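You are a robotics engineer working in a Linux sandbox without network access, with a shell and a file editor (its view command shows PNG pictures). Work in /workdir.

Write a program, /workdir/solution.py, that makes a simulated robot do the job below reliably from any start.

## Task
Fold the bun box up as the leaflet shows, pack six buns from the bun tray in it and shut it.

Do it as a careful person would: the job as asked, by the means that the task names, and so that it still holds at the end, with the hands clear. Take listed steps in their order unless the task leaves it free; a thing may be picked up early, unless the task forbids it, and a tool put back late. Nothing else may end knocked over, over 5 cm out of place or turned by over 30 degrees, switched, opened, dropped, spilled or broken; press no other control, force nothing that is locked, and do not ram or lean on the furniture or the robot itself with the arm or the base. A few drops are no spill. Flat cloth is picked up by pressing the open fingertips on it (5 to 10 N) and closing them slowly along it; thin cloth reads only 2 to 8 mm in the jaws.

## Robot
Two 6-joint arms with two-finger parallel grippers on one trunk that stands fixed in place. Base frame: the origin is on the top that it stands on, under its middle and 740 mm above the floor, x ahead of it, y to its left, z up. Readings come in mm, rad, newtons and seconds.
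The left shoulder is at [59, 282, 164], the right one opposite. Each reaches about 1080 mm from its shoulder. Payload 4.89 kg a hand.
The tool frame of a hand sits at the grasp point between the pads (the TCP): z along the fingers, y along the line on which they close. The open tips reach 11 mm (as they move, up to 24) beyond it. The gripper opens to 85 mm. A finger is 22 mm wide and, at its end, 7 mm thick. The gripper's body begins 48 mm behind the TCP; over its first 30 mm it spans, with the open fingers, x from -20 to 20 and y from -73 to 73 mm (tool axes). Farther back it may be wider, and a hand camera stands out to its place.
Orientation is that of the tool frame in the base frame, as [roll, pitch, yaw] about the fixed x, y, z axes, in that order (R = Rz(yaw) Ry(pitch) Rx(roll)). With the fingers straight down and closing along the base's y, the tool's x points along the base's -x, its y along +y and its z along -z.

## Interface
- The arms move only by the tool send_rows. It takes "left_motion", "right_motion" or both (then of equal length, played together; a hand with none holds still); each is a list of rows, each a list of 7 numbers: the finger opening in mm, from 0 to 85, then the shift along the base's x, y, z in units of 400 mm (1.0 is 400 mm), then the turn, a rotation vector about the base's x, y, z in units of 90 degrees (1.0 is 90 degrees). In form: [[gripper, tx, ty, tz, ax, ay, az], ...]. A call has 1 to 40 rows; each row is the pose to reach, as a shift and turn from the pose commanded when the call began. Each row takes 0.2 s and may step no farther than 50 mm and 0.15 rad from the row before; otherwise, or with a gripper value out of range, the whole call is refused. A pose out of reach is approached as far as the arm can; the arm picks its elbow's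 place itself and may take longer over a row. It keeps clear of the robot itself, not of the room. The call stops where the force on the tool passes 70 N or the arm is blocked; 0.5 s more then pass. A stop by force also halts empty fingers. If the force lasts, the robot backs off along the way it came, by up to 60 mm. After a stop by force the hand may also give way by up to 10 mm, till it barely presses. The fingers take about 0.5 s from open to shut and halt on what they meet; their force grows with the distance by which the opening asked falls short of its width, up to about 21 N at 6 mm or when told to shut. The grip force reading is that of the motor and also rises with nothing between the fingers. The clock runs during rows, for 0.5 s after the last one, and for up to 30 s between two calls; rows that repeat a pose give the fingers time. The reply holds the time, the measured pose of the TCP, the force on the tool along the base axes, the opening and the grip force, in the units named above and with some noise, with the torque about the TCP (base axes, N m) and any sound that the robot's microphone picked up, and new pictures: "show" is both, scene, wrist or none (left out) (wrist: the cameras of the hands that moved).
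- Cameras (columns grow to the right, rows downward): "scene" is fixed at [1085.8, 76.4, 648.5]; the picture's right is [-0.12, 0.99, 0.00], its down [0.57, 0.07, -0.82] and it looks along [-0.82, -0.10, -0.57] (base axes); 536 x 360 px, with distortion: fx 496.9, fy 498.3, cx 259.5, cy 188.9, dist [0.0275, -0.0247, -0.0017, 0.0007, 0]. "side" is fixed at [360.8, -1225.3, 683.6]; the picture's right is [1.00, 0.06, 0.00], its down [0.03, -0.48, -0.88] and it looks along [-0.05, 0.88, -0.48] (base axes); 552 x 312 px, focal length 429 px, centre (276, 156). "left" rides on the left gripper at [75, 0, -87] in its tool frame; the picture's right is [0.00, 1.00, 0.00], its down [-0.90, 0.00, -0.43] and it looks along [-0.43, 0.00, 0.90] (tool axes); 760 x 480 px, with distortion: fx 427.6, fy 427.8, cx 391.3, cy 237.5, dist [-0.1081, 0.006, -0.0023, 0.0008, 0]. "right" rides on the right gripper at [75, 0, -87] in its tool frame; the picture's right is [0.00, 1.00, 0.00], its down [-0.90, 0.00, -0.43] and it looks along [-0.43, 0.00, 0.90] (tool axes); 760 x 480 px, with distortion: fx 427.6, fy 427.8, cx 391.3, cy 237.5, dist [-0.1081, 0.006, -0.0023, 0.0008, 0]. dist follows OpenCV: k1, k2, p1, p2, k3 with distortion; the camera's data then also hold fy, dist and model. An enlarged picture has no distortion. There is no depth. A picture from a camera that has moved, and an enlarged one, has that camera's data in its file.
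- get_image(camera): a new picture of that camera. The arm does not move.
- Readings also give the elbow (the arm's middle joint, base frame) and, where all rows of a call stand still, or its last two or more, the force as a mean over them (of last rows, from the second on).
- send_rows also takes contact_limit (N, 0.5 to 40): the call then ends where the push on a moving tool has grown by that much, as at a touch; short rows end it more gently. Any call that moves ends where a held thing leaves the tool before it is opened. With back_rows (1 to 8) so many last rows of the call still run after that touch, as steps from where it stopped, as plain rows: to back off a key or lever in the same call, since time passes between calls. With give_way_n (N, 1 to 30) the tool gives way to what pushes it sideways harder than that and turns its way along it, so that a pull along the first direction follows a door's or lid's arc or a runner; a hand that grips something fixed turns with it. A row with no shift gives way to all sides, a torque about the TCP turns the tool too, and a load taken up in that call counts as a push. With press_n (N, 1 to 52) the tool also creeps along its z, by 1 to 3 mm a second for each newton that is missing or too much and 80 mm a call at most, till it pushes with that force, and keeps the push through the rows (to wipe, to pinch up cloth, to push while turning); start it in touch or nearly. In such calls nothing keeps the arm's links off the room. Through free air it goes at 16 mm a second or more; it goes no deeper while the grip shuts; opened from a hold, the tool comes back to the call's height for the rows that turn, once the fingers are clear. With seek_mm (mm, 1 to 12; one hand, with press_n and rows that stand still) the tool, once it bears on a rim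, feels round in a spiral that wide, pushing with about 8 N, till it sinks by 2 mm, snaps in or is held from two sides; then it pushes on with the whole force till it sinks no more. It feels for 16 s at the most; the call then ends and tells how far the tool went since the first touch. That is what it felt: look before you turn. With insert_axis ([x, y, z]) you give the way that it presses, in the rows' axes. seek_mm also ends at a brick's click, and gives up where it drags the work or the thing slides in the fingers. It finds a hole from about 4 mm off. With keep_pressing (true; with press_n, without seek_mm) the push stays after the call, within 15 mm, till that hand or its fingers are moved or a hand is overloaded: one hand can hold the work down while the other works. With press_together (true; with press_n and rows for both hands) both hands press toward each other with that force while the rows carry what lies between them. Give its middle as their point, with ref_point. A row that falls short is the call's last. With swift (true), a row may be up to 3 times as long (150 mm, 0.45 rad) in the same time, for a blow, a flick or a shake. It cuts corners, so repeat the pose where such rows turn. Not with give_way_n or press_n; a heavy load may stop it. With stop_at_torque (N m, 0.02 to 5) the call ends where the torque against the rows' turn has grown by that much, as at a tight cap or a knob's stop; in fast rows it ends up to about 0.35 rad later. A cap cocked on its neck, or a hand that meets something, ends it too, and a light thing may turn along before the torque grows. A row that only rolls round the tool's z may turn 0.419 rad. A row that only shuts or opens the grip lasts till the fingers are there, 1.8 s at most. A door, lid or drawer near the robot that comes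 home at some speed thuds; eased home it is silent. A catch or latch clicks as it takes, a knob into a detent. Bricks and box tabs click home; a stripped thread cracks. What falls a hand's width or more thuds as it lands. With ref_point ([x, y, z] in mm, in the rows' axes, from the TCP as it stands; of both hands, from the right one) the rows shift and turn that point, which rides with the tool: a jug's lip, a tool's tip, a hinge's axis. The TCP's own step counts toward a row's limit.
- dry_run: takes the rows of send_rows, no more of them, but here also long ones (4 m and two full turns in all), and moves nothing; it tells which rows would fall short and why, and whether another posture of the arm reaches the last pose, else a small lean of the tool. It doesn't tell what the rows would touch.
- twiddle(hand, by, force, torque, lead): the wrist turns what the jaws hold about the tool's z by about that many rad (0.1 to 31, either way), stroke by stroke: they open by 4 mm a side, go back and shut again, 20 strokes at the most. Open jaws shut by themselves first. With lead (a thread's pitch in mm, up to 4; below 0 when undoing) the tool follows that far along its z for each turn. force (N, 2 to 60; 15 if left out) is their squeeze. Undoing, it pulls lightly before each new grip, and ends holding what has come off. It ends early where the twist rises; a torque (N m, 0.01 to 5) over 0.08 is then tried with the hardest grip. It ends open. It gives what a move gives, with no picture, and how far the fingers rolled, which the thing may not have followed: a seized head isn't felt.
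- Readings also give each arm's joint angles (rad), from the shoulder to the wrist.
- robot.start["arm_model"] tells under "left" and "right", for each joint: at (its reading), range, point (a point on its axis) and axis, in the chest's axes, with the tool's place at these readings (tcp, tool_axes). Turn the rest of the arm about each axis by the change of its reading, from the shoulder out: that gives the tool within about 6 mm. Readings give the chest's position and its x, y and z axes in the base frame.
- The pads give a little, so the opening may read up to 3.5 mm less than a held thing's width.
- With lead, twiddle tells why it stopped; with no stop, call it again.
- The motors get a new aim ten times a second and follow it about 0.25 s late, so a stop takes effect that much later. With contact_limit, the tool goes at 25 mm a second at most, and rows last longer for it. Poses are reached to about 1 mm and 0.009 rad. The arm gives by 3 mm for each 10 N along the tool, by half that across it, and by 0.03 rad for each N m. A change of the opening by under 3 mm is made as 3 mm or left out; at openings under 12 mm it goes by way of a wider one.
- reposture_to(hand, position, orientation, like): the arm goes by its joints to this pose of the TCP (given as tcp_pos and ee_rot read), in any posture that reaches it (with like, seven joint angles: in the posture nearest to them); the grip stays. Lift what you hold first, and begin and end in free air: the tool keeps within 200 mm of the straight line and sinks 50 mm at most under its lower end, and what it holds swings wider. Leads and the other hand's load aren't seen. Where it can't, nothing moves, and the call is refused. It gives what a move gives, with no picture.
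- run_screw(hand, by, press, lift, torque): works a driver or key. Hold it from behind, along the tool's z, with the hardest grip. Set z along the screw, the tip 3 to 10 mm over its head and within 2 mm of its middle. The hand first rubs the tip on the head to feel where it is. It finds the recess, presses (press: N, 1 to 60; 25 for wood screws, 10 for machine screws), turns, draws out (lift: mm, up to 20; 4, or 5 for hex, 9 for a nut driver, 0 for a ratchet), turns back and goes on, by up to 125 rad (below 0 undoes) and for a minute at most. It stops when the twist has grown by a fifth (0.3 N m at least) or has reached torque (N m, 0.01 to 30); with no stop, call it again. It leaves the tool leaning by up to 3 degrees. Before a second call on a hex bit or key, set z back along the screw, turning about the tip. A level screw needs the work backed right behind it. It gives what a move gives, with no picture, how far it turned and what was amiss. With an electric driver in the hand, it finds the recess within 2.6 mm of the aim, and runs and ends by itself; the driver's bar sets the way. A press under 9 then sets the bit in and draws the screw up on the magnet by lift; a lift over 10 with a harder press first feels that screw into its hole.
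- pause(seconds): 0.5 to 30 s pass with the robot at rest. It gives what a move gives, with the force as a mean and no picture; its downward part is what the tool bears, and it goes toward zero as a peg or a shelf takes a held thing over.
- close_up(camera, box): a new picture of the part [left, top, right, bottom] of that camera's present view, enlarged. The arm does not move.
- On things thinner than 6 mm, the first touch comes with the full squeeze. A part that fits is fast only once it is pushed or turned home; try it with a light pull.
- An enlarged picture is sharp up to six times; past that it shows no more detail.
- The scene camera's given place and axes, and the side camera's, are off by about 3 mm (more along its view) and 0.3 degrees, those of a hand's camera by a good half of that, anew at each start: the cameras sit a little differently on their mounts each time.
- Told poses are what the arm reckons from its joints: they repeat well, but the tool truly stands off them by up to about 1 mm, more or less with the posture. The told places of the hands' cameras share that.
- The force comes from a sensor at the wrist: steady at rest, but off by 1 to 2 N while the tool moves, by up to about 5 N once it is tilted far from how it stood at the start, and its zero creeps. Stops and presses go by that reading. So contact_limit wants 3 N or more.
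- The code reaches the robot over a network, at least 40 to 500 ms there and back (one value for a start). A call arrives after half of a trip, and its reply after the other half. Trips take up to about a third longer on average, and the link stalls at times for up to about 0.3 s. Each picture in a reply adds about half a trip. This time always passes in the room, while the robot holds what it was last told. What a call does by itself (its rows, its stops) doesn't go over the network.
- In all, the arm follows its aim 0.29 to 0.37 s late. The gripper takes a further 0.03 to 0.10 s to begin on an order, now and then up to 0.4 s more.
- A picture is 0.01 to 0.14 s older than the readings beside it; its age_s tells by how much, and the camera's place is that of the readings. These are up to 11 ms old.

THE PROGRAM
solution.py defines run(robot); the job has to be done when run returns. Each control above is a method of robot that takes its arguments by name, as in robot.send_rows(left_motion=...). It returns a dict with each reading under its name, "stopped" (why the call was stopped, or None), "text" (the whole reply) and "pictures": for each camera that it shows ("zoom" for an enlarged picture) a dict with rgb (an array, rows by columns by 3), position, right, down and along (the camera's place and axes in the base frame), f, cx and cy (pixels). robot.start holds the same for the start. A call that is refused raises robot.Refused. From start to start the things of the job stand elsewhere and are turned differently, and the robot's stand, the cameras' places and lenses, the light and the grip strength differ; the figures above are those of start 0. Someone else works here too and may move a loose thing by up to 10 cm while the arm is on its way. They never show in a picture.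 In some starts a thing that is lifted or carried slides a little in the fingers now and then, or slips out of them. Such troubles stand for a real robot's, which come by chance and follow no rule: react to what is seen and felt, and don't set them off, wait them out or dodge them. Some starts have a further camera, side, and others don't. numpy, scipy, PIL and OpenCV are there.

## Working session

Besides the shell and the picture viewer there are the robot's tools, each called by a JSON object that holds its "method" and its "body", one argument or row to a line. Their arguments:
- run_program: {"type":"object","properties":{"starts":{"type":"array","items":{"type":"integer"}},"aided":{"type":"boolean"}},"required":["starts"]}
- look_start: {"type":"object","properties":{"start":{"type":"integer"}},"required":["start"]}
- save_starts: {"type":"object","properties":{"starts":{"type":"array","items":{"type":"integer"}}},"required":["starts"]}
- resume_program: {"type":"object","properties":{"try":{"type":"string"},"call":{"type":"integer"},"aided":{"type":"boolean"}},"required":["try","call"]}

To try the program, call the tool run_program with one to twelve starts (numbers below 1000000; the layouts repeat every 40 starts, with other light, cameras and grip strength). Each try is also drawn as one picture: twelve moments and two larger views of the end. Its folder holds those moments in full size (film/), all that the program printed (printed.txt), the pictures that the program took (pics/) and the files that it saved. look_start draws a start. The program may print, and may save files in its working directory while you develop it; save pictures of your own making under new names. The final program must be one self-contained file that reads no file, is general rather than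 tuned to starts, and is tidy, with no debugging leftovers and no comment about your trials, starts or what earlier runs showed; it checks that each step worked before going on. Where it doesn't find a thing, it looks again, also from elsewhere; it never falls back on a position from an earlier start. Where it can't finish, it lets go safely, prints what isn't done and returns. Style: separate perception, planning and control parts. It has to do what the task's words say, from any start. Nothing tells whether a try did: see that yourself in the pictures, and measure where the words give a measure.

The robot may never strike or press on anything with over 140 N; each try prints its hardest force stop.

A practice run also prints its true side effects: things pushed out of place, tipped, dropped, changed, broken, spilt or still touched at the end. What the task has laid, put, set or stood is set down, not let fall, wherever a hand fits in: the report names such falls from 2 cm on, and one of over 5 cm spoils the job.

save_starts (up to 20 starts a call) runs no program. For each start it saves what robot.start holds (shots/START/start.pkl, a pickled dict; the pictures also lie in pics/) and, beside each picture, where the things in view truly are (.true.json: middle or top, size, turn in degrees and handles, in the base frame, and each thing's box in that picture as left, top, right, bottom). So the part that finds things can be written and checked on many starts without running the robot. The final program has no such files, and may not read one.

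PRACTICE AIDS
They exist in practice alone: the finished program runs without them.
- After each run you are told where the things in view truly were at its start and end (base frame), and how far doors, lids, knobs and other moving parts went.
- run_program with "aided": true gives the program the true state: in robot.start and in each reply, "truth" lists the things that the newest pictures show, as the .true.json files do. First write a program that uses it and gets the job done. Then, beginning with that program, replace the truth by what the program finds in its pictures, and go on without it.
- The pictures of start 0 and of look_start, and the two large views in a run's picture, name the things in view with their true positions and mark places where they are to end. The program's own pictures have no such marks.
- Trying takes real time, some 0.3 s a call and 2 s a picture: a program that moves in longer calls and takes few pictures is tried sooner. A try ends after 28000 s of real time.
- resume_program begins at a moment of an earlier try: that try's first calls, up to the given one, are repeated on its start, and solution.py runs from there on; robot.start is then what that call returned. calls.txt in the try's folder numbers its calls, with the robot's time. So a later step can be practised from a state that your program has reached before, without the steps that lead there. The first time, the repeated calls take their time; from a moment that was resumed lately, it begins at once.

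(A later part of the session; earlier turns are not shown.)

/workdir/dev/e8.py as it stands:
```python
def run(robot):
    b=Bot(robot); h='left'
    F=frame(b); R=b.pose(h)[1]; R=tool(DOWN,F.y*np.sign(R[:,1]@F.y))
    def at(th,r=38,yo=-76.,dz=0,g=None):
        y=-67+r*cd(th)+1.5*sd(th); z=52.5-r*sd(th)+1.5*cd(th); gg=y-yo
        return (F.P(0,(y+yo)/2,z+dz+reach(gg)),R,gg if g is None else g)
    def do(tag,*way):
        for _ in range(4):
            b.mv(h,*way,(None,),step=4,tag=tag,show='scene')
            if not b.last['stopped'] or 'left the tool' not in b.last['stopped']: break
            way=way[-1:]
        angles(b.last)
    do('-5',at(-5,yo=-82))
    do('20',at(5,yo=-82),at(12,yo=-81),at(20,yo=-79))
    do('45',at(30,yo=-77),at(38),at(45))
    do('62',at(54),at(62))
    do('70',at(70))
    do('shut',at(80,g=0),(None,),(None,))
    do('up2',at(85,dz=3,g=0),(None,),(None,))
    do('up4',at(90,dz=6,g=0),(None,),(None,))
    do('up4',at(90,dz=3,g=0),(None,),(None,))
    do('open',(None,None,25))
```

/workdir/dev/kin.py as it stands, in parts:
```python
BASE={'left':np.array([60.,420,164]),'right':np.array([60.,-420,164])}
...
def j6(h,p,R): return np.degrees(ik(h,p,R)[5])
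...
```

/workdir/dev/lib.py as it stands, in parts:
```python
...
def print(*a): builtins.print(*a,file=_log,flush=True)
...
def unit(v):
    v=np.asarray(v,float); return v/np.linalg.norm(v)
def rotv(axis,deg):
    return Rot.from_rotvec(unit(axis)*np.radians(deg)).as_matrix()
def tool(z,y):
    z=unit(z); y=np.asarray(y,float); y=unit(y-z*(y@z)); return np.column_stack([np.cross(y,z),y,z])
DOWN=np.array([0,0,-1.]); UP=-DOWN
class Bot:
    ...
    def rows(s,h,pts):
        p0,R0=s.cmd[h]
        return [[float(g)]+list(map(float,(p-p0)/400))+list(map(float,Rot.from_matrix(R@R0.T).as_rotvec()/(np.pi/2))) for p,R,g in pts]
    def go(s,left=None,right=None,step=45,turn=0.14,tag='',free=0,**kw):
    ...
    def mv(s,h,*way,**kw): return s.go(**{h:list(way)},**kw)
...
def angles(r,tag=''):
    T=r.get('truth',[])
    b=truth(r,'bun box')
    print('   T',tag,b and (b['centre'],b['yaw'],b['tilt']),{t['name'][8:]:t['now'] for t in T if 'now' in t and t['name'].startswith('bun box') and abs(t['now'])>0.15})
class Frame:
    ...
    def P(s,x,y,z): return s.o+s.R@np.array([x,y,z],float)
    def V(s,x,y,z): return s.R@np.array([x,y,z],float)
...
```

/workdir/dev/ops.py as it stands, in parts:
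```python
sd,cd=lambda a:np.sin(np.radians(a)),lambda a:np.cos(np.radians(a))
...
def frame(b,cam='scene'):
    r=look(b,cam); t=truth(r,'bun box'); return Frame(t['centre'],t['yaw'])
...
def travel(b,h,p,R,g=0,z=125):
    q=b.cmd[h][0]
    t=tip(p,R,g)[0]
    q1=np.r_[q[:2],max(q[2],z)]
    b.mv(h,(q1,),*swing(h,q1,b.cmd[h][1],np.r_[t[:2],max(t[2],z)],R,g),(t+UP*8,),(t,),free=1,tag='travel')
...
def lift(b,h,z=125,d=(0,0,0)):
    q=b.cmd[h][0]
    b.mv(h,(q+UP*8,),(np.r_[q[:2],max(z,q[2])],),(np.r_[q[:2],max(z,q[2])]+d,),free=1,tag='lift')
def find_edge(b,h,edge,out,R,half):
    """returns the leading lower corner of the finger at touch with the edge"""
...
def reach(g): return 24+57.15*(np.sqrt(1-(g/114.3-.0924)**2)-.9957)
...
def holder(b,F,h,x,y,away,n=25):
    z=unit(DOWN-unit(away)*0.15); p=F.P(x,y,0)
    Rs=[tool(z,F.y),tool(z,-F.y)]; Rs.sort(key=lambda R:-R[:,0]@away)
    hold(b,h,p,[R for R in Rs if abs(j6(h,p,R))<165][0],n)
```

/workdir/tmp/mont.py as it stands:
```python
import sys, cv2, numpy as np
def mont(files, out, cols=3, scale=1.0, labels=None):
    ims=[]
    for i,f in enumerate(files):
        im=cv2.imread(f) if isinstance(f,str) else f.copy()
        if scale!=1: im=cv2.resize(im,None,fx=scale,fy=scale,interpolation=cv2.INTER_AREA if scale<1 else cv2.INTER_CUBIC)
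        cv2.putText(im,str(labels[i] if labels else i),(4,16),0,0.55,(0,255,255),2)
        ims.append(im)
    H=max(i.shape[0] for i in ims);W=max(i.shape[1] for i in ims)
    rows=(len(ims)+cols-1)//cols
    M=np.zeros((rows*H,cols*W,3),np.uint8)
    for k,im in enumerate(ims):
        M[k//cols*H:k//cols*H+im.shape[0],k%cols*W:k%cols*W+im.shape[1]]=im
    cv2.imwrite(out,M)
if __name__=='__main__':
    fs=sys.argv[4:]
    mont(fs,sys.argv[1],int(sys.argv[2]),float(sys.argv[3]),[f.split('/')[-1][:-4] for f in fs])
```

{"method": "resume_program", "body": {
  "try": "020_start6",
  "call": 64,
  "aided": true
}}

```text
start 6: the program ran to its end; ended at 238 s after 12 calls; force stops 0; side effects: bun box is still touched; bun box inner is still touched; picture: runs/021_start6/film.png
truly, at the start (base frame, mm): bun box middle [335.0, -95.0, 2.0], turned 91.0 degrees; bun middle [320.0, 281.0, 18.0], turned -164.0 degrees; bun box inside top [334.0, -95.0, 3.0], turned 91.0 degrees; bun middle [261.0, 168.0, 18.0], turned 129.0 degrees; bun middle [148.0, 226.0, 18.0], turned -72.0 degrees; bun middle [234.0, 254.0, 18.0], turned 62.0 degrees; bun middle [347.0, 195.0, 18.0], turned -97.0 degrees; bun middle [176.0, 140.0, 18.0], turned -5.0 degrees; bun box right front ear middle [433.0, 32.0, 2.0], turned to -0.0 degrees (shut 90.0, open 0.0); bun box wall top middle [464.0, -92.0, 2.0], turned to -0.0 degrees (shut 90.0, open 0.0); bun box inner wall middle [492.0, -92.0, 2.0], turned to -0.0 degrees (shut 90.0, open 0.0); bun box front wall middle [435.0, -93.0, 2.0], turned to -0.0 degrees (shut 90.0, open 0.0); bun box right side middle [333.0, 29.0, 2.0], turned to 0.0 degrees (shut 90.0, open 0.0); bun box left front ear middle [438.0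, -217.0, 2.0], turned to -0.0 degrees (shut 90.0, open 0.0); bun box right back ear middle [233.0, 27.0, 2.0], turned to 0.0 degrees (shut 90.0, open 0.0); bun box back wall middle [236.0, -97.0, 2.0], turned to -0.0 degrees (shut 90.0, open 0.0)
truly, at the end (base frame, mm): bun box middle [340.0, -95.0, 1.0], turned 91.0 degrees; bun middle [320.0, 281.0, 18.0], turned -164.0 degrees; bun box inside top [338.0, -95.0, 3.0], turned 91.0 degrees; bun middle [261.0, 168.0, 18.0], turned 129.0 degrees; bun middle [148.0, 226.0, 18.0], turned -72.0 degrees; bun middle [234.0, 254.0, 18.0], turned 62.0 degrees; bun middle [347.0, 195.0, 18.0], turned -97.0 degrees; bun middle [176.0, 140.0, 18.0], turned -5.0 degrees; bun box wall top middle [412.0, -93.0, 53.0], turned to 82.6 degrees (shut 90.0, open 0.0); bun box inner wall middle [399.0, -94.0, 31.0], turned to 75.1 degrees (shut 90.0, open 0.0); bun box front wall middle [415.0, -93.0, 27.0], turned to 88.2 degrees (shut 90.0, open 0.0); bun box left back ear middle [269.0, -167.0, 27.0], turned to 85.2 degrees (shut 90.0, open 0.0); bun box left front ear middle [412.0, -163.0, 27.0], turned to 89.5 degrees (shut 90.0, open 0.0); bun box left side middle [342.0, -194.0, 27.0], turned to 90.7 degrees (shut 90.0, open 0.0); bun box right front ear middle [409.0, -24.0, 27.0], turned to 89.5 degrees (shut 90.0, open 0.0); bun box back wall middle [240.0, -98.0, 2.0], turned to 0.1 degrees (shut 90.0, open 0.0)
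truly, parts that move: bun box right front ear turns from 90 (shut) to 0 (open) degrees: -0 at the start, -63.9 to 144.7 on the way, 89.5 at the end; bun box wall top turns from 90 (shut) to 0 (open) degrees: -0 at the start, -0 to 98 on the way, 82.6 at the end; bun box inner wall turns from 90 (shut) to 0 (open) degrees: -0 at the start, -0.2 to 77.1 on the way, 75.1 at the end; bun box front wall turns from 90 (shut) to 0 (open) degrees: -0 at the start, -0 to 90.5 on the way, 88.2 at the end; bun box right side turns from 90 (shut) to 0 (open) degrees: 0 at the start, 0 to 156.3 on the way, 88.7 at the end; bun box left front ear turns from 90 (shut) to 0 (open) degrees: -0 at the start, -59.3 to 147.1 on the way, 89.5 at the end; bun box right back ear turns from 90 (shut) to 0 (open) degrees: 0 at the start, -63.8 to 145.9 on the way, 86.8 at the end; bun box back wall turns from 90 (shut) to 0 (open) degrees: -0 at the start, -0 to 0.2 on the way, 0.1 at the end
```

```bash
cd /workdir && cat $(./last)/log.txt | grep -v -e travel -e ' lift ' | cut -c1-230
```

```text
   T scene ([338.0, -96.0, 1.0], 91.0, 0) {'inner wall': 10.1, 'wall top': 76.1, 'left back ear': 85.2, 'front wall': 85.1, 'left side': 90.8, 'left front ear': 89.4, 'right front ear': 89.2}
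[221|319] -5 l p[393.8 -95.1  77.1] err [ 0.2 -0.1 -0.4] 0.3deg F[-1.0, 1.1, 2.7] O[-3.4, -0.9, 23.0] gap 53.6/0.7  
   T  ([338.0, -96.0, 1.0], 91.0, 0) {'inner wall': 9.4, 'wall top': 82.5, 'front wall': 85.9, 'left back ear': 85.2, 'left side': 90.8, 'left front ear': 89.4, 'right front ear': 89.3}
[223|323] 20 l p[393.6 -95.   63.8] err [0.7 0.  1.8] 0.4deg F[-1.5, 1.1, 6.1] O[-3.4, -0.7, 25.1] gap 48.5/2.0  
   T  ([338.0, -96.0, 1.0], 91.0, 0) {'inner wall': 17.5, 'wall top': 92.3, 'front wall': 85.0, 'left back ear': 85.2, 'left side': 90.8, 'left front ear': 89.4, 'right front ear': 89.3}
[225|326] 45 l p[396.6 -95.5  50.9] err [ 1.1 -0.5  1.5] 0.4deg F[0.7, 0.7, 6.6] O[-3.4, -0.7, 25.1] gap 36.5/1.7  
   T  ([338.0, -96.0, 1.0], 91.0, 0) {'wall top': 97.7, 'inner wall': 34.5, 'front wall': 88.5, 'left back ear': 85.2, 'left side': 90.8, 'left front ear': 89.6, 'right front ear': 89.8}
[227|330] 62 l p[400.1 -95.7  45.3] err [ 0.2 -0.8  2.1] 0.5deg F[-0.1, -0.2, 1.0] O[-3.6, -0.9, 25.3] gap 27.2/3.4 stopped in row 4 (left hand): the held thing left the tool; the commanded pose is now the  
[228|334] 62 l p[400.1 -95.6  45.3] err [ 0.2 -0.7  2.1] 0.2deg F[0.6, -1.9, 4.4] O[-3.2, -0.6, 24.7] gap 27.6/3.8  
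   T  ([339.0, -96.0, 1.0], 91.0, 0) {'wall top': 97.6, 'inner wall': 50.7, 'front wall': 89.8, 'left back ear': 85.2, 'left front ear': 89.6, 'left side': 90.8, 'right front ear': 89.6}
[229|336] 70 l p[402.3 -95.4  43.4] err [ 0.  -0.5  2.2] 0.4deg F[-1.7, -0.1, 5.8] O[-3.1, -0.8, 25.2] gap 23.2/2.4  
   T  ([339.0, -96.0, 1.0], 91.0, 0) {'wall top': 98.0, 'inner wall': 58.4, 'front wall': 89.9, 'left back ear': 85.2, 'left front ear': 89.6, 'left side': 90.8, 'right front ear': 89.6}
[231|340] shut l p[404.4 -95.4  43.7] err [-1.1 -0.6  4.2] 0.7deg F[-5.4, -0.8, 11.4] O[-3.3, -0.6, 24.7] gap 20.3/32.0  
   T  ([339.0, -96.0, 1.0], 91.0, 0) {'wall top': 93.1, 'inner wall': 67.8, 'front wall': 88.8, 'left back ear': 85.2, 'left front ear': 89.6, 'left side': 90.8, 'right front ear': 89.6, 'back wall': 0.2}
[232|344] up2 l p[405.1 -95.3  43.9] err [-2.  -0.5  1.9] 0.9deg F[-7.3, -1.3, 6.8] O[-3.0, -0.8, 24.9] gap 19.9/30.5  
   T  ([339.0, -95.0, 1.0], 91.0, 0) {'wall top': 90.6, 'inner wall': 71.5, 'front wall': 88.8, 'left back ear': 85.2, 'left front ear': 89.6, 'left side': 90.8, 'right front ear': 89.6, 'back wall': 0.2}
[234|347] up4 l p[406.2 -94.9  44. ] err [-2.5 -0.1 -0.7] 1.1deg F[-6.7, -4.0, 1.2] O[-0.5, 0.5, 24.2] gap 19.2/28.1  
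   T  ([340.0, -95.0, 1.0], 91.0, 0) {'wall top': 88.1, 'inner wall': 75.3, 'front wall': 88.7, 'left back ear': 85.2, 'left front ear': 89.6, 'left side': 90.8, 'right front ear': 89.5, 'back wall': 0.2}
[236|350] up4 l p[406.6 -94.9  44.1] err [-2.1 -0.1  2.4] 0.9deg F[-8.1, -1.7, 7.2] O[0.0, 0.4, 24.2] gap 18.8/26.9  
   T  ([340.0, -95.0, 1.0], 91.0, 0) {'wall top': 86.8, 'inner wall': 77.1, 'front wall': 88.7, 'left back ear': 85.2, 'left front ear': 89.6, 'left side': 90.8, 'right front ear': 89.5, 'back wall': 0.2}
[238|354] open l p[406.3 -94.8  44.2] err [-2.4 -0.   2.5] 1.5deg F[-2.6, 0.1, 0.6] O[0.0, 0.7, 24.4] gap 25.3/1.2  
   T  ([340.0, -95.0, 1.0], 91.0, 0) {'wall top': 82.6, 'inner wall': 75.1, 'front wall': 88.2, 'left back ear': 85.2, 'left front ear': 89.5, 'left side': 90.7, 'right front ear': 89.5}
```

```bash
cd /workdir && python - <<'E'
s=open('dev/e8.py').read()
i=s.index("    do('20'")
s=s[:i]+'''    do('45',at(5,yo=-82),at(12,39,yo=-81),at(20,40,yo=-79),at(30,42,yo=-77),at(38,43),at(45,44))
    do('62',at(54,46),at(62,48),at(66,50))
    def low(z,g,y=-65): return (F.P(0,y,z+reach(16)),R,g)
    do('low',low(4.5,26,-63.5))
    do('shut',low(4.5,0,-66),(None,),(None,))
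    for z,y in((7,-68),(10,-69),(13,-70),(16,-70)):
        do(f'up{z}',low(z,0,y),(None,),(None,))
        if b.last[h+'_finger_gap']<11: break
    do('down',low(4.5,0,-70.5),(None,),(None,))
    do('open',(None,None,25))
'''
open('dev/e8.py','w').write(s)
E
./mk dev/lib.py dev/kin.py dev/ops.py dev/e8.py
```

```text
(no output)
```

{"method": "resume_program", "body": {
  "try": "020_start6",
  "call": 64,
  "aided": true
}}

```text
start 6: the program ran to its end; ended at 236 s after 10 calls; force stops 0; side effects: bun box is still touched; picture: runs/022_start6/film.png
truly, at the start (base frame, mm): bun box middle [335.0, -95.0, 2.0], turned 91.0 degrees; bun middle [320.0, 281.0, 18.0], turned -164.0 degrees; bun box inside top [334.0, -95.0, 3.0], turned 91.0 degrees; bun middle [261.0, 168.0, 18.0], turned 129.0 degrees; bun middle [148.0, 226.0, 18.0], turned -72.0 degrees; bun middle [234.0, 254.0, 18.0], turned 62.0 degrees; bun middle [347.0, 195.0, 18.0], turned -97.0 degrees; bun middle [176.0, 140.0, 18.0], turned -5.0 degrees; bun box right front ear middle [433.0, 32.0, 2.0], turned to -0.0 degrees (shut 90.0, open 0.0); bun box wall top middle [464.0, -92.0, 2.0], turned to -0.0 degrees (shut 90.0, open 0.0); bun box inner wall middle [492.0, -92.0, 2.0], turned to -0.0 degrees (shut 90.0, open 0.0); bun box front wall middle [435.0, -93.0, 2.0], turned to -0.0 degrees (shut 90.0, open 0.0); bun box right side middle [333.0, 29.0, 2.0], turned to 0.0 degrees (shut 90.0, open 0.0); bun box left front ear middle [438.0, -217.0, 2.0], turned to -0.0 degrees (shut 90.0, open 0.0); bun box right back ear middle [233.0, 27.0, 2.0], turned to 0.0 degrees (shut 90.0, open 0.0); bun box back wall middle [236.0, -97.0, 2.0], turned to -0.0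 degrees (shut 90.0, open 0.0)
truly, at the end (base frame, mm): bun box middle [338.0, -95.0, 1.0], turned 92.0 degrees; bun middle [320.0, 281.0, 18.0], turned -164.0 degrees; bun box inside top [337.0, -95.0, 3.0], turned 92.0 degrees; bun middle [261.0, 168.0, 18.0], turned 129.0 degrees; bun middle [148.0, 226.0, 18.0], turned -72.0 degrees; bun middle [234.0, 254.0, 18.0], turned 62.0 degrees; bun middle [347.0, 195.0, 18.0], turned -97.0 degrees; bun middle [176.0, 140.0, 18.0], turned -5.0 degrees; bun box inner wall middle [406.0, -94.0, 29.0], turned to 101.8 degrees (shut 90.0, open 0.0); bun box front wall middle [413.0, -93.0, 27.0], turned to 89.6 degrees (shut 90.0, open 0.0); bun box wall top middle [409.0, -94.0, 53.0], turned to 77.2 degrees (shut 90.0, open 0.0); bun box left back ear middle [267.0, -168.0, 27.0], turned to 85.2 degrees (shut 90.0, open 0.0); bun box left side middle [341.0, -194.0, 27.0], turned to 90.8 degrees (shut 90.0, open 0.0); bun box back wall middle [239.0, -98.0, 2.0], turned to 0.2 degrees (shut 90.0, open 0.0); bun box right back ear middle [264.0, -27.0, 27.0], turned to 86.8 degrees (shut 90.0, open 0.0); bun box right side middle [336.0, 3.0, 27.0], turned to 90.3 degrees (shut 90.0, open 0.0)
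truly, parts that move: bun box right front ear turns from 90 (shut) to 0 (open) degrees: -0 at the start, -0 to 90 on the way, 89.6 at the end; bun box wall top turns from 90 (shut) to 0 (open) degrees: -0 at the start, -0 to 97.7 on the way, 77.2 at the end; bun box inner wall turns from 90 (shut) to 0 (open) degrees: -0 at the start, -0 to 108.7 on the way, 101.8 at the end; bun box front wall turns from 90 (shut) to 0 (open) degrees: -0 at the start, -0 to 90.4 on the way, 89.6 at the end; bun box right side turns from 90 (shut) to 0 (open) degrees: 0 at the start, 0 to 90.3 on the way, 90.3 at the end; bun box left front ear turns from 90 (shut) to 0 (open) degrees: -0 at the start, -0 to 89.9 on the way, 89.6 at the end; bun box right back ear turns from 90 (shut) to 0 (open) degrees: 0 at the start, 0 to 86.8 on the way, 86.8 at the end; bun box back wall turns from 90 (shut) to 0 (open) degrees: -0 at the start, -0 to 0.2 on the way, 0.2 at the end
```

```bash
cd /workdir && cat $(./last)/log.txt | grep -v -e travel -e ' lift ' | cut -c1-230
```

```text
   T scene ([338.0, -96.0, 1.0], 91.0, 0) {'inner wall': 10.1, 'wall top': 76.1, 'left back ear': 85.2, 'front wall': 85.1, 'left side': 90.8, 'left front ear': 89.4, 'right front ear': 89.2}
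[221|6] -5 l p[393.8 -95.1  77.1] err [ 0.2 -0.1 -0.4] 0.3deg F[-1.0, 1.1, 2.7] O[-3.4, -0.9, 23.0] gap 53.6/0.7  
   T  ([338.0, -96.0, 1.0], 91.0, 0) {'inner wall': 9.4, 'wall top': 82.5, 'front wall': 85.9, 'left back ear': 85.2, 'left side': 90.8, 'left front ear': 89.4, 'right front ear': 89.3}
[224|11] 45 l p[394.4 -95.5  46.3] err [ 1.  -0.5  1.7] 0.3deg F[-0.5, -0.3, 2.0] O[-3.3, -0.7, 25.1] gap 41.2/1.5 stopped in row 13 (left hand): the held thing left the tool; the commanded pose is now the 
[226|13] 45 l p[394.2 -95.4  46.2] err [ 0.8 -0.4  1.6] 0.4deg F[0.3, -1.6, 4.2] O[-3.8, -0.9, 25.0] gap 41.2/1.4  
   T  ([338.0, -96.0, 1.0], 91.0, 0) {'inner wall': 35.0, 'wall top': 97.2, 'front wall': 88.3, 'left back ear': 85.2, 'left front ear': 89.5, 'left side': 90.8, 'right front ear': 89.9}
[227|16] 62 l p[398.6 -95.   31.6] err [-0.  -0.1  0.8] 0.4deg F[-2.0, -0.1, 3.8] O[-3.5, -0.7, 24.9] gap 31.2/1.5  
   T  ([338.0, -96.0, 1.0], 91.0, 0) {'inner wall': 55.3, 'front wall': 89.7, 'wall top': 97.7, 'left back ear': 85.2, 'left front ear': 89.6, 'right front ear': 89.6, 'left side': 90.8}
[229|19] low l p[400.5 -95.2  30.4] err [-1.  -0.3  1.7] 0.3deg F[-3.0, -0.3, 6.6] O[-3.3, -0.6, 24.9] gap 26.8/3.3  
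   T  ([339.0, -96.0, 1.0], 91.0, 0) {'inner wall': 61.0, 'front wall': 89.5, 'wall top': 97.3, 'left back ear': 85.2, 'left front ear': 89.6, 'right front ear': 89.6, 'left side': 90.8}
[231|23] shut l p[408.6 -94.8  31.3] err [4.6 0.  2.6] 0.6deg F[10.6, 0.6, 4.9] O[-4.0, -0.5, 25.4] gap 9.1/27.8  
   T  ([338.0, -95.0, 1.0], 92.0, 0) {'inner wall': 108.7, 'front wall': 90.4, 'wall top': 71.5, 'left back ear': 85.2, 'left front ear': 89.9, 'right front ear': 89.9, 'left side': 90.8}
[233|27] up7 l p[408.6 -94.8  31.2] err [2.6 0.  0. ] 0.6deg F[5.3, 1.6, 2.2] O[-3.7, -0.3, 25.0] gap 9.1/27.5  
   T  ([338.0, -95.0, 1.0], 92.0, 0) {'inner wall': 108.0, 'front wall': 90.3, 'wall top': 72.2, 'left back ear': 85.2, 'left front ear': 89.8, 'right front ear': 89.8, 'left side': 90.8}
[234|30] down l p[408.8 -94.8  31.2] err [ 0.3 -0.   2.5] 0.4deg F[-1.1, 1.8, 5.9] O[-3.5, -0.2, 25.2] gap 9.1/27.5  
   T  ([338.0, -95.0, 1.0], 92.0, 0) {'inner wall': 107.4, 'front wall': 90.0, 'wall top': 72.8, 'left back ear': 85.2, 'left front ear': 89.6, 'right front ear': 89.6, 'left side': 90.8}
[236|33] open l p[408.9 -94.8  31.3] err [ 0.4 -0.   2.6] 0.4deg F[-0.5, -0.1, -0.1] O[-3.7, -0.3, 25.1] gap 25.3/0.0  
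   T  ([338.0, -95.0, 1.0], 92.0, 0) {'inner wall': 101.9, 'front wall': 89.6, 'wall top': 77.1, 'left back ear': 85.2, 'left front ear': 89.6, 'right front ear': 89.6, 'left side': 90.8, 'back wall': 0.2}
```

```bash
cd /workdir
ls pics | head; ls runs/003_start0/pics runs/004_start16/pics runs/005_start8/pics | grep png | tr '\n' ' '; tail -3 runs/022_start6/calls.txt
```

```text
000_left.png 000_right.png 000_scene.png 000_side.png 001_zoom.png 002_zoom.png 003_zoom.png 004_zoom.png 005_zoom.png 000_left.png 000_right.png 000_scene.png 000_side.png 001_zoom.png 002_zoom.png 003_zoom.png 004_zoom.png 005_zoom.png 006_zoom.png 007_zoom.png 008_zoom.png 009_zoom.png 010_zoom.png 011_zoom.png 012_zoom.png 013_zoom.png 014_zoom.png 015_zoom.png 000_left.png 000_right.png 000_scene.png 000_side.png 001_right.png 002_right.png 003_right.png 005_right.png 72 232.7 s send_rows
73 234.3 s send_rows
74 236.0 s send_rows
```

```bash
cd /workdir && python tmp/mont.py tmp/m.png 5 0.45 runs/004_start16/pics/0*_zoom.png
```

```text
(no output)
```

View /workdir/tmp/m.png

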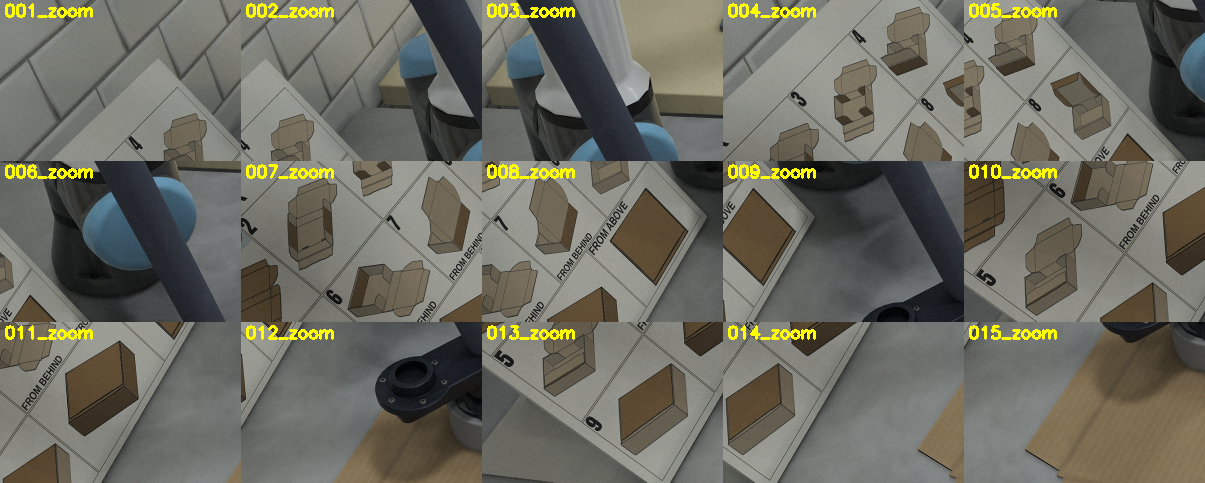

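```bash
cd /workdir && cat >> dev/ops.py <<'E'
def pick6(h,p,Rs,pref):
    Rs=sorted(Rs,key=lambda R:-R[:,0]@pref)
    return [R for R in Rs if abs(j6(h,p,R))<160][0]
def fold(b,h,H0,out,rad,peak,cam,dwell=10,narrow=True):
    along=np.cross(UP,out); y=along if narrow else out
    R=pick6(h,H0,[tool(DOWN,y),tool(DOWN,-y)],cam); half=11 if narrow else 7
    c,o=find_edge(b,h,H0+out*rad,out,R,half)
    H=c-out*rad+UP*1.3
    pre=2.5
    def pt(a,r): return H+r*(out*cd(a)+UP*sd(a))+1.3*(out*sd(a)-UP*cd(a))-o
    way=[(pt(0,rad-pre),),(None,)]+[(pt(a,rad-pre-min(a,90)/90*1.0),) for a in np.r_[4,8,np.linspace(14,peak,23)]]
    b.mv(h,*way,(None,),step=6,tag='arc',show='scene');angles(b.last)
    if dwell: b.r.pause(seconds=dwell)
    b.mv(h,*[(pt(a,rad-3),) for a in np.linspace(peak,100,6)],(pt(100,rad+10),),step=12);lift(b,h)
def drag(b,F,h,at,F2,n=12,g=60):
    R=pick6(h,F.P(*at,0),[tool(DOWN,F.x),tool(DOWN,-F.x)],F.y)
    travel(b,h,F.P(*at,7-24+reach(g)),R,g)
    b.mv(h,*[(None,)]*4,press_n=n,tag='press')
    p,R=b.cmd[h]; T=F2.R@F.R.T
    b.mv(h,(F2.o+T@(p-F.o),T@R),step=12,turn=.07,press_n=n,tag='drag')
    lift(b,h)
E
cat > dev/e9.py <<'E'
def run(robot):
    b=Bot(robot); h='left'
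    F=frame(b)
    lift(b,h,z=100); R=b.cmd[h][1]
    travel(b,h,F.P(0,-70.5,60),R,z=100)
    b.mv(h,*[(None,)]*5,press_n=20,tag='seat',show='scene');angles(b.last)
    lift(b,h,d=F.x*150); F=frame(b)
    lift(b,'right')
    drag(b,F,'right',(0,0),Frame(F.o+[50,20,0],F.yaw+15)); F=frame(b)
    lift(b,'right',d=-F.x*100)
    holder(b,F,'left',55,175,F.V(1,-1,0))
    F=frame(b)
    fold(b,'right',F.P(-55,263,0),F.y,43.5,160,-F.x,narrow=False); F=frame(b)
    fold(b,'right',F.P(-95,205,0),-F.x,44,155,-F.x); F=frame(b)
    lift(b,'left',d=F.V(50,-50,0))
    holder(b,F,'right',-50,200,F.V(-1,0,0))
    fold(b,'left',F.P(95,205,0),F.x,44,155,F.x); F=frame(b)
E
./mk dev/lib.py dev/kin.py dev/ops.py dev/e9.py
```

```text
(no output)
```

{"method": "resume_program", "body": {
  "try": "022_start6",
  "call": 74,
  "aided": true
}}

```text
start 6: the program ran to its end; ended at 353 s after 44 calls; force stops 0; side effects: bun box lid is still touched; picture: runs/023_start6/film.png
truly, at the start (base frame, mm): bun box middle [335.0, -95.0, 2.0], turned 91.0 degrees; bun middle [320.0, 281.0, 18.0], turned -164.0 degrees; bun box inside top [334.0, -95.0, 3.0], turned 91.0 degrees; bun middle [261.0, 168.0, 18.0], turned 129.0 degrees; bun middle [148.0, 226.0, 18.0], turned -72.0 degrees; bun middle [234.0, 254.0, 18.0], turned 62.0 degrees; bun middle [347.0, 195.0, 18.0], turned -97.0 degrees; bun middle [176.0, 140.0, 18.0], turned -5.0 degrees; bun box right front ear middle [433.0, 32.0, 2.0], turned to -0.0 degrees (shut 90.0, open 0.0); bun box wall top middle [464.0, -92.0, 2.0], turned to -0.0 degrees (shut 90.0, open 0.0); bun box inner wall middle [492.0, -92.0, 2.0], turned to -0.0 degrees (shut 90.0, open 0.0); bun box front wall middle [435.0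, -93.0, 2.0], turned to -0.0 degrees (shut 90.0, open 0.0); bun box right side middle [333.0, 29.0, 2.0], turned to 0.0 degrees (shut 90.0, open 0.0); bun box left front ear middle [438.0, -217.0, 2.0], turned to -0.0 degrees (shut 90.0, open 0.0); bun box right back ear middle [233.0, 27.0, 2.0], turned to 0.0 degrees (shut 90.0, open 0.0); bun box back wall middle [236.0, -97.0, 2.0], turned to -0.0 degrees (shut 90.0, open 0.0)
truly, at the end (base frame, mm): bun box middle [374.0, -83.0, 2.0], turned 98.0 degrees; bun middle [320.0, 281.0, 18.0], turned -164.0 degrees; bun box inside top [373.0, -83.0, 3.0], turned 98.0 degrees; bun middle [261.0, 168.0, 18.0], turned 129.0 degrees; bun middle [148.0, 226.0, 18.0], turned -72.0 degrees; bun middle [234.0, 254.0, 18.0], turned 62.0 degrees; bun middle [347.0, 195.0, 18.0], turned -97.0 degrees; bun middle [176.0, 140.0, 18.0], turned -5.0 degrees; bun box lid middle [182.0, -109.0, 1.0], turned to 0.1 degrees (shut 90.0, open 0.0); bun box left lid wing middle [194.0, -222.0, 2.0], turned to 0.3 degrees (shut 90.0, open 0.0); bun box lid flap middle [93.0, -121.0, 2.0], turned to 0.1 degrees (shut 90.0, open 0.0); bun box right lid wing middle [166.0, -16.0, 21.0], turned to 92.6 degrees (shut 90.0, open 0.0); bun box back wall middle [275.0, -96.0, 2.0], turned to -0.1 degrees (shut 90.0, open 0.0); bun box left back ear middle [311.0, -163.0, 27.0], turned to 84.9 degrees (shut 90.0, open 0.0); bun box right back ear middle [293.0, -23.0, 27.0], turned to 86.5 degrees (shut 90.0, open 0.0); bun box left side middle [387.0, -181.0, 27.0], turned to 90.7 degrees (shut 90.0, open 0.0)
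truly, parts that move: bun box right front ear turns from 90 (shut) to 0 (open) degrees: -0 at the start, -0 to 90 on the way, 89.6 at the end; bun box wall top turns from 90 (shut) to 0 (open) degrees: -0 at the start, -0 to 97.7 on the way, 84.3 at the end; bun box inner wall turns from 90 (shut) to 0 (open) degrees: -0 at the start, -0 to 108.7 on the way, 94.9 at the end; bun box front wall turns from 90 (shut) to 0 (open) degrees: -0 at the start, -0 to 90.4 on the way, 89.5 at the end; bun box right side turns from 90 (shut) to 0 (open) degrees: 0 at the start, 0 to 90.3 on the way, 90.2 at the end; bun box left front ear turns from 90 (shut) to 0 (open) degrees: -0 at the start, -0 to 89.9 on the way, 89.6 at the end; bun box right back ear turns from 90 (shut) to 0 (open) degrees: 0 at the start, 0 to 86.8 on the way, 86.5 at the end; bun box back wall turns from 90 (shut) to 0 (open) degrees: -0 at the start, -0.1 to 0.2 on the way, -0.1 at the end
```

```bash
cd /workdir && cat $(./last)/log.txt | grep -v  -e ' lift ' | cut -c1-250
```

```text
   T scene ([338.0, -95.0, 1.0], 92.0, 0) {'inner wall': 101.8, 'front wall': 89.6, 'wall top': 77.2, 'left back ear': 85.2, 'left front ear': 89.6, 'right front ear': 89.6, 'left side': 90.8, 'back wall': 0.2}
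[239|28] travel l p[408.5 -92.8  83.6] err [ 0.1 -0.3 -0.4] 0.5deg F[0.0, 0.4, 0.2] O[-3.5, -0.1, 24.7] gap 0.0/25.6  
[241|30] seat l p[408.8 -92.8  77.9] err [ 0.3  0.  -5.7] 0.0deg F[-4.0, 4.7, 18.8] O[-2.9, -0.3, 24.7] gap 0.0/23.7  heard: click, click
   T  ([338.0, -95.0, 1.0], 92.0, 0) {'wall top': 84.2, 'inner wall': 95.0, 'front wall': 89.4, 'left back ear': 85.2, 'left side': 90.8, 'back wall': 0.2, 'right front ear': 89.6, 'left front ear': 89.6}
   T scene ([338.0, -95.0, 1.0], 92.0, 0) {'left back ear': 85.1, 'left side': 90.8, 'back wall': 0.2, 'inner wall': 94.9, 'left front ear': 89.6, 'front wall': 89.5, 'wall top': 84.3, 'right back ear': 86.8}
[249|38] travel r p[338.1 -94.3  25.3] err [ 0.1  0.7 -0.3] 0.3deg F[-0.3, -0.3, -0.7] O[-0.3, 0.2, -0.2] gap 60.0/0.1  
[250|39] press r p[338.2 -94.1  21.6] err [ 0.1  0.2 -3.7] 0.1deg F[-2.7, -0.4, 12.9] O[-0.2, 0.0, -0.3] gap 61.2/3.4  
[253|42] drag r p[388.1 -74.4  20.5] err [ 0.1 -0.3 -1.1] 0.2deg F[-4.5, -2.0, 10.8] O[-0.2, -0.1, -0.1] gap 61.9/3.1  
   T scene ([374.0, -84.0, 2.0], 98.0, 0) {'wall top': 84.3, 'inner wall': 94.9, 'front wall': 89.5, 'right front ear': 89.6, 'right side': 90.3, 'left front ear': 89.6, 'left side': 90.8, 'right back ear': 86.6}
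[258|46] travel l p[195.  -51.3  29.5] err [-0.2 -0.3 -0.2] 0.2deg F[-0.1, 0.5, 0.8] O[-0.5, 0.3, -0.3] gap 0.0/25.3  
[260|48] hold l p[195.  -51.7  27. ] err [ 0.  -0.4 -2.5] 0.3deg F[-0.7, 7.0, 22.7] O[-0.3, 0.3, -0.4] gap 0.0/24.0  
   T scene ([374.0, -84.0, 2.0], 98.0, 0) {'right lid wing': 0.3, 'left side': 90.8, 'right back ear': 86.6, 'left front ear': 89.6, 'wall top': 84.3}
[264|53] travel r p[  64.6 -183.5   43.5] err [ 0.3 -0.4 15.5] 0.3deg F[0.6, -0.3, -0.5] O[-1.0, 7.1, 25.0] gap 0.0/27.2  right hand out of reach, approached as far as the arm can: row 14 (row 14: the arm would meet the robot's body; short by 7.0 mm 
[265|54] table r p[  64.7 -183.3   42.2] err [ 0.4 -0.2 20.7] 0.2deg F[0.4, -0.2, -0.5] O[-1.1, 7.2, 25.4] gap 0.0/27.4  right hand out of reach, approached as far as the arm can: row 2 (row 2: the arm would meet the robot's body; short by 5.0 mm and
[268|58] edge r p[  80.9 -181.7   62.7] err [ 0.4 -0.6 20.5] 0.2deg F[0.1, -0.2, -0.6] O[-1.1, 7.3, 25.3] gap 0.0/27.4  
   edge found -9.655217088047392 18.200000000000003
[274|66] arc r p[ 161.5 -170.2   79.4] err [ 0.7  0.3 21. ] 0.2deg F[-0.6, 0.4, 0.0] O[-1.1, 6.7, 25.2] gap 0.0/27.2  
   T  ([374.0, -84.0, 2.0], 98.0, 0) {'right lid wing': 0.4, 'right back ear': 86.6, 'left back ear': 84.9, 'right side': 90.3}
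[287|78]  r p[ 132.3 -174.8  117. ] err [ 0.4 -0.3 20.6] 0.2deg F[-0.3, 0.3, -0.6] O[-1.0, 6.2, 25.2] gap 0.0/26.9  
   T scene ([374.0, -84.0, 2.0], 98.0, 0) {'right lid wing': 0.4, 'right back ear': 86.6, 'left back ear': 84.9, 'right side': 90.3}
[290|83] travel r p[ 193.4 -267.9  108.7] err [ 0.6  0.1 80.7] 0.3deg F[-0.3, 0.3, -0.4] O[-1.0, 5.7, 25.0] gap 0.0/27.4  right hand out of reach, approached as far as the arm can: row 5 (row 5: the arm would meet the robot's body; short by 28.0 mm a
[292|84] table r p[ 193.2 -267.8  108.5] err [ 0.4  0.2 87. ] 0.1deg F[-0.3, 0.2, -0.3] O[-1.1, 5.7, 25.3] gap 0.0/27.2  right hand out of reach, approached as far as the arm can: row 2 (row 2: the arm would meet the robot's body; short by 6.0 mm and
[302|97] edge r p[ 191.4 -252.1  195.2] err [ 0.4 -0.1 86.7] 0.1deg F[0.2, 0.1, -0.7] O[-0.9, 5.8, 24.9] gap 0.0/27.6  
   edge found -8.948945879849962 84.5
[308|106] arc r p[ 180.6 -173.1  215.4] err [ 0.4 -0.4 87.3] 0.0deg F[-0.4, 0.4, -0.6] O[-1.0, 5.2, 24.8] gap 0.0/27.2  
   T  ([374.0, -84.0, 2.0], 98.0, 0) {'right lid wing': 0.4, 'right back ear': 86.6, 'left back ear': 84.9, 'right side': 90.3}
[321|120]  r p[ 184.9 -200.4  250.1] err [ 0.8  0.1 86.9] 0.1deg F[0.2, 0.3, -0.7] O[-0.9, 5.0, 24.8] gap 0.0/27.3  
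   T scene ([374.0, -84.0, 2.0], 98.0, 0) {'right lid wing': 0.4, 'right back ear': 86.6, 'left back ear': 84.9, 'right side': 90.3}
[326|126] travel r p[ 183.1 -165.3   29.1] err [-0.3 -0.4 -0.6] 0.2deg F[0.2, -0.2, -0.2] O[0.1, 0.4, 0.4] gap 0.0/27.4  
[327|127] hold r p[ 183.7 -164.4   28.1] err [ 0.6  0.9 -1. ] 0.2deg F[-1.6, -3.0, 7.3] O[-0.2, 0.3, 0.7] gap 0.0/23.8  right hand out of reach, approached as far as the arm can: row 1 (row 1: the arm would meet the robot's body; short by 0.0 mm and 
[329|130] travel l p[149.1  43.   29.2] err [-0.   0.1  1.2] 0.3deg F[0.2, -0.2, 0.5] O[-4.8, -6.7, 23.1] gap 0.0/25.5  
[331|131] table l p[148.9  43.1  24.1] err [-0.2  0.2  2.6] 0.0deg F[-0.1, -0.2, 1.2] O[-4.7, -6.9, 22.9] gap 0.0/25.7 stopped in row 3 (left hand): the force on the tool changed by as much as was asked; the c 
[333|134] edge l p[150.3  36.5  23.7] err [-0.8  9.2 -0.4] 0.0deg F[-0.2, 1.3, 0.6] O[-4.4, -6.8, 22.9] gap 0.0/24.2 stopped in row 6 (left hand): the force on the tool changed by as much as was asked; the c 
   edge found 0.4603249681258276 0.10000000000000142
[339|142] arc l p[161.1 -42.8  44.3] err [-0.4  0.1  0.6] 0.1deg F[0.6, 2.1, 2.3] O[-4.2, -6.7, 22.9] gap 0.0/23.5  
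   T  ([374.0, -83.0, 2.0], 98.0, 0) {'right lid wing': 154.9, 'left lid wing': 0.3, 'left back ear': 84.9, 'right back ear': 86.6, 'left side': 90.7}
[352|156]  l p[157.4 -14.7  79.1] err [-0.2  0.4  0.3] 0.0deg F[-0.4, 0.0, -0.2] O[-3.8, -6.2, 22.7] gap 0.0/25.8  
   T scene ([374.0, -83.0, 2.0], 98.0, 0) {'left lid wing': 0.3, 'right lid wing': 92.6, 'left back ear': 84.9, 'right back ear': 86.5, 'left side': 90.7}
```

```bash
cd /workdir
cat > dev/e10.py <<'E'
def run(robot):
    import re,pickle
    b=Bot(robot)
    b.go(left=[([450,600,250],)],right=[([450,-420,200],)],free=1)
    def probe(h,way):
        r=robot.dry_run(**{h+'_motion':b.rows(h,[(np.array(p,float),R,0) for p,R in way])})
        return r
    h='right'
    for phi in(0,45,80):
      for cam in(0,90,-90):
        d=np.array([cd(phi),sd(phi),0]); B=BASE[h]*[1,1,0]
        x=-np.array([cd(phi-25+cam),sd(phi-25+cam),0]); R=tool(DOWN,np.cross(DOWN,x))
        t=time.time()
        r=probe(h,[(B+d*400+UP*24,R)]+[(B+d*k+UP*24,R) for k in range(340,170,-10)])
        print(phi,cam,round(time.time()-t,2),list(r.keys()) if phi==0 and cam==0 else '',r['text'][:700])
E
./mk dev/lib.py dev/kin.py dev/ops.py dev/e10.py
```

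```text
(no output)
```

{"method": "run_program", "body": {
  "starts": [6]
}}

```text
start 6: the program ran to its end; ended at 3 s after 10 calls; force stops 0; side effects: none; picture: runs/024_start6/film.png
truly, at the start (base frame, mm): bun box middle [335.0, -95.0, 2.0], turned 91.0 degrees; bun middle [320.0, 281.0, 18.0], turned -164.0 degrees; bun box inside top [334.0, -95.0, 3.0], turned 91.0 degrees; bun middle [261.0, 168.0, 18.0], turned 129.0 degrees; bun middle [148.0, 226.0, 18.0], turned -72.0 degrees; bun middle [234.0, 254.0, 18.0], turned 62.0 degrees; bun middle [347.0, 195.0, 18.0], turned -97.0 degrees; bun middle [176.0, 140.0, 18.0], turned -5.0 degrees; bun box right front ear middle [433.0, 32.0, 2.0], turned to -0.0 degrees (shut 90.0, open 0.0); bun box wall top middle [464.0, -92.0, 2.0], turned to -0.0 degrees (shut 90.0, open 0.0); bun box inner wall middle [492.0, -92.0, 2.0], turned to -0.0 degrees (shut 90.0, open 0.0); bun box front wall middle [435.0, -93.0, 2.0], turned to -0.0 degrees (shut 90.0, open 0.0); bun box right side middle [333.0, 29.0, 2.0], turned to 0.0 degrees (shut 90.0, open 0.0); bun box left front ear middle [438.0, -217.0, 2.0], turned to -0.0 degrees (shut 90.0, open 0.0); bun box right back ear middle [233.0, 27.0, 2.0], turned to 0.0 degrees (shut 90.0, open 0.0); bun box back wall middle [236.0, -97.0, 2.0], turned to -0.0 degrees (shut 90.0, open 0.0)
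truly, at the end (base frame, mm): bun box middle [335.0, -95.0, 2.0], turned 91.0 degrees; bun middle [320.0, 281.0, 18.0], turned -164.0 degrees; bun box inside top [334.0, -95.0, 3.0], turned 91.0 degrees; bun middle [261.0, 168.0, 18.0], turned 129.0 degrees; bun middle [148.0, 226.0, 18.0], turned -72.0 degrees; bun middle [234.0, 254.0, 18.0], turned 62.0 degrees; bun middle [347.0, 195.0, 18.0], turned -97.0 degrees; bun middle [176.0, 140.0, 18.0], turned -5.0 degrees; bun box left front ear middle [438.0, -217.0, 2.0], turned to -0.0 degrees (shut 90.0, open 0.0); bun box left side middle [338.0, -220.0, 2.0], turned to 0.0 degrees (shut 90.0, open 0.0); bun box left back ear middle [239.0, -222.0, 2.0], turned to 0.0 degrees (shut 90.0, open 0.0); bun box front wall middle [435.0, -93.0, 2.0], turned to -0.0 degrees (shut 90.0, open 0.0); bun box wall top middle [464.0, -92.0, 2.0], turned to -0.0 degrees (shut 90.0, open 0.0); bun box inner wall middle [492.0, -92.0, 2.0], turned to -0.0 degrees (shut 90.0, open 0.0); bun box left lid wing middle [141.0, -213.0, 2.0], turned to 0.0 degrees (shut 90.0, open 0.0); bun box back wall middle [236.0, -97.0, 2.0], turned to -0.0 degrees (shut 90.0, open 0.0)
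truly, parts that move: bun box right front ear turns from 90 (shut) to 0 (open) degrees: -0 at the start, -0 to -0 on the way, -0 at the end; bun box wall top turns from 90 (shut) to 0 (open) degrees: -0 at the start, -0 to -0 on the way, -0 at the end; bun box inner wall turns from 90 (shut) to 0 (open) degrees: -0 at the start, -0 to -0 on the way, -0 at the end; bun box front wall turns from 90 (shut) to 0 (open) degrees: -0 at the start, -0 to -0 on the way, -0 at the end; bun box right side turns from 90 (shut) to 0 (open) degrees: 0 at the start, 0 to 0 on the way, 0 at the end; bun box left front ear turns from 90 (shut) to 0 (open) degrees: -0 at the start, -0 to -0 on the way, -0 at the end; bun box right back ear turns from 90 (shut) to 0 (open) degrees: 0 at the start, 0 to 0 on the way, 0 at the end; bun box back wall turns from 90 (shut) to 0 (open) degrees: -0 at the start, -0 to -0 on the way, -0 at the end
```

```bash
cd /workdir && cat $(./last)/log.txt | cut -c1-800 | head -40
```

```text
[3|2]  l p[450.5 599.9 249.5] err [ 0.5 -0.1 -0.5] 0.0deg F[-0.1, -0.2, 0.2] O[-0.3, 0.5, -0.3] gap 85.1/0.0  
[3|2]  r p[ 449.6 -420.1  199.9] err [-0.4 -0.1 -0.1] 0.2deg F[-0.3, 0.5, -0.3] O[-0.1, -0.2, 0.2] gap 85.1/0.0  
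0 0 0.18 ['stopped', 'text', 'right hand would fall short', 'pictures'] right hand would fall short: row 12, 13, 14, 15, 16, 17, 18 (row 12: the arm would meet the robot's body; short by 12.0 mm and 0.0 rad; no clear posture reaches the last pose from here; it does with the tool turned by [-0.175, 0.489, 0.0] rad about the base axes)
0 90 0.19  right hand would fall short: row 11, 12, 13, 14, 15, 16, 17, 18 (row 11: the arm would meet the robot's body; short by 4.0 mm and 0.0 rad; no clear posture reaches the last pose from here; it does with the tool turned by [-0.244, 0.105, 0.0] rad about the base axes)
0 -90 0.23  right hand would fall short: row 12, 13, 14, 15, 16, 17, 18 (row 12: the arm would meet the robot's body; short by 11.0 mm and 0.0 rad; no clear posture reaches the last pose from here; it does with the tool turned by [0.105, 0.244, 0.0] rad about the base axes)
45 0 0.19  right hand would fall short: row 12, 13, 14, 15, 16, 17, 18 (row 12: the arm would meet the robot's body; short by 13.0 mm and 0.0 rad; no clear posture reaches the last pose from here; it does with the tool turned by [-0.471, 0.227, 0.0] rad about the base axes)
45 90 0.19  right hand would fall short: row 11, 12, 13, 14, 15, 16, 17, 18 (row 11: the arm would meet the robot's body; short by 4.0 mm and 0.0 rad; no clear posture reaches the last pose from here; it does with the tool turned by [-0.244, -0.087, 0.0] rad about the base axes)
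45 -90 0.18  right hand would fall short: row 12, 13, 14, 15, 16, 17, 18 (row 12: the arm would meet the robot's body; short by 11.0 mm and 0.0 rad; no clear posture reaches the last pose from here; it does with the tool turned by [-0.087, 0.244, 0.0] rad about the base axes)
80 0 0.19  right hand would fall short: row 12, 13, 14, 15, 16, 17, 18 (row 12: the arm would meet the robot's body; short by 13.0 mm and 0.0 rad; no clear posture reaches the last pose from here; it does with the tool turned by [-0.524, -0.087, 0.0] rad about the base axes)
80 90 0.2  right hand would fall short: row 11, 12, 13, 14, 15, 16, 17, 18 (row 11: the arm would meet the robot's body; short by 4.0 mm and 0.0 rad; no clear posture reaches the last pose from here; it does with the tool turned by [-0.157, -0.209, 0.0] rad about the base axes)
80 -90 0.19  right hand would fall short: row 12, 13, 14, 15, 16, 17, 18 (row 12: the arm would meet the robot's body; short by 12.0 mm and 0.0 rad; no clear posture reaches the last pose from here; it does with the tool turned by [-0.209, 0.157, 0.0] rad about the base axes)
```

```bash
cd /workdir
cat > dev/e10.py <<'E'
def run(robot):
    import re,pickle
    b=Bot(robot)
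    b.go(left=[([450,600,250],)],right=[([450,-600,250],)],free=1)
    rng=np.random.default_rng(0); D=[]
    def orient(h,p,j,tilt=np.zeros(3)):
        z=unit(DOWN-tilt); R=tool(z,[0,1,0]); e=j-j6(h,p,R)
        return R@rotv([0,0,1],e*(-1 if h=='left' else 1))
    def probe(ways):
        r=robot.dry_run(**{h+'_motion':b.rows(h,[(np.array(p,float),R,0) for p,R in w]) for h,w in ways.items()})
        D.append((ways,r['text'])); return r['text']
    for h,sg in(('left',1),('right',-1)):
      for z in(24,150):
        for j in(0,90,-90):
          out=[]
          for y in range(-350,151,50):
            ps=[np.array([450,300*sg,200.])]+[np.array([x,y*sg,z*1.]) for x in np.arange(400,-171,-15)]
            t=probe({h:[(p,orient(h,p,j)) for p in ps]})
            m=re.search(r'row (\d+): (.*?); short by ([\d.]+)',t)
            out.append('-' if not m else f"{ps[int(m[1])-1][0]+float(m[3]):.0f}{'' if 'body' in m[2] else '('+m[2][-12:]+')'}")
          print(h,z,j,out)
    pickle.dump(D,open('body.pkl','wb')); D.clear()
    for k in range(260):
        c=np.array([rng.uniform(170,400),rng.uniform(-170,100),0]); a=rng.uniform(-110,110); d=np.array([sd(a),cd(a),0])
        t=[d*s*rng.choice([0,0,.15,.3])+np.r_[rng.normal(0,.03,2),0] for s in(1,-1)]
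        js=rng.uniform(-160,160,2); zs=rng.choice([27,27,27,60,130],2)
        ways={}
        for i,(h,s) in enumerate((('left',1),('right',-1))):
            ps=[np.array([450,300*s,200.])]+[c+d*s*e/2+UP*zs[i] for e in np.arange(240,45,-5)]
            ways[h]=[(p,orient(h,p,js[i],t[i])) for p in ps]
        tx=probe(ways)
        if k<4: print(tx[:500])
    pickle.dump(D,open('pair.pkl','wb'))
E
./mk dev/lib.py dev/kin.py dev/ops.py dev/e10.py
```

```text
(no output)
```

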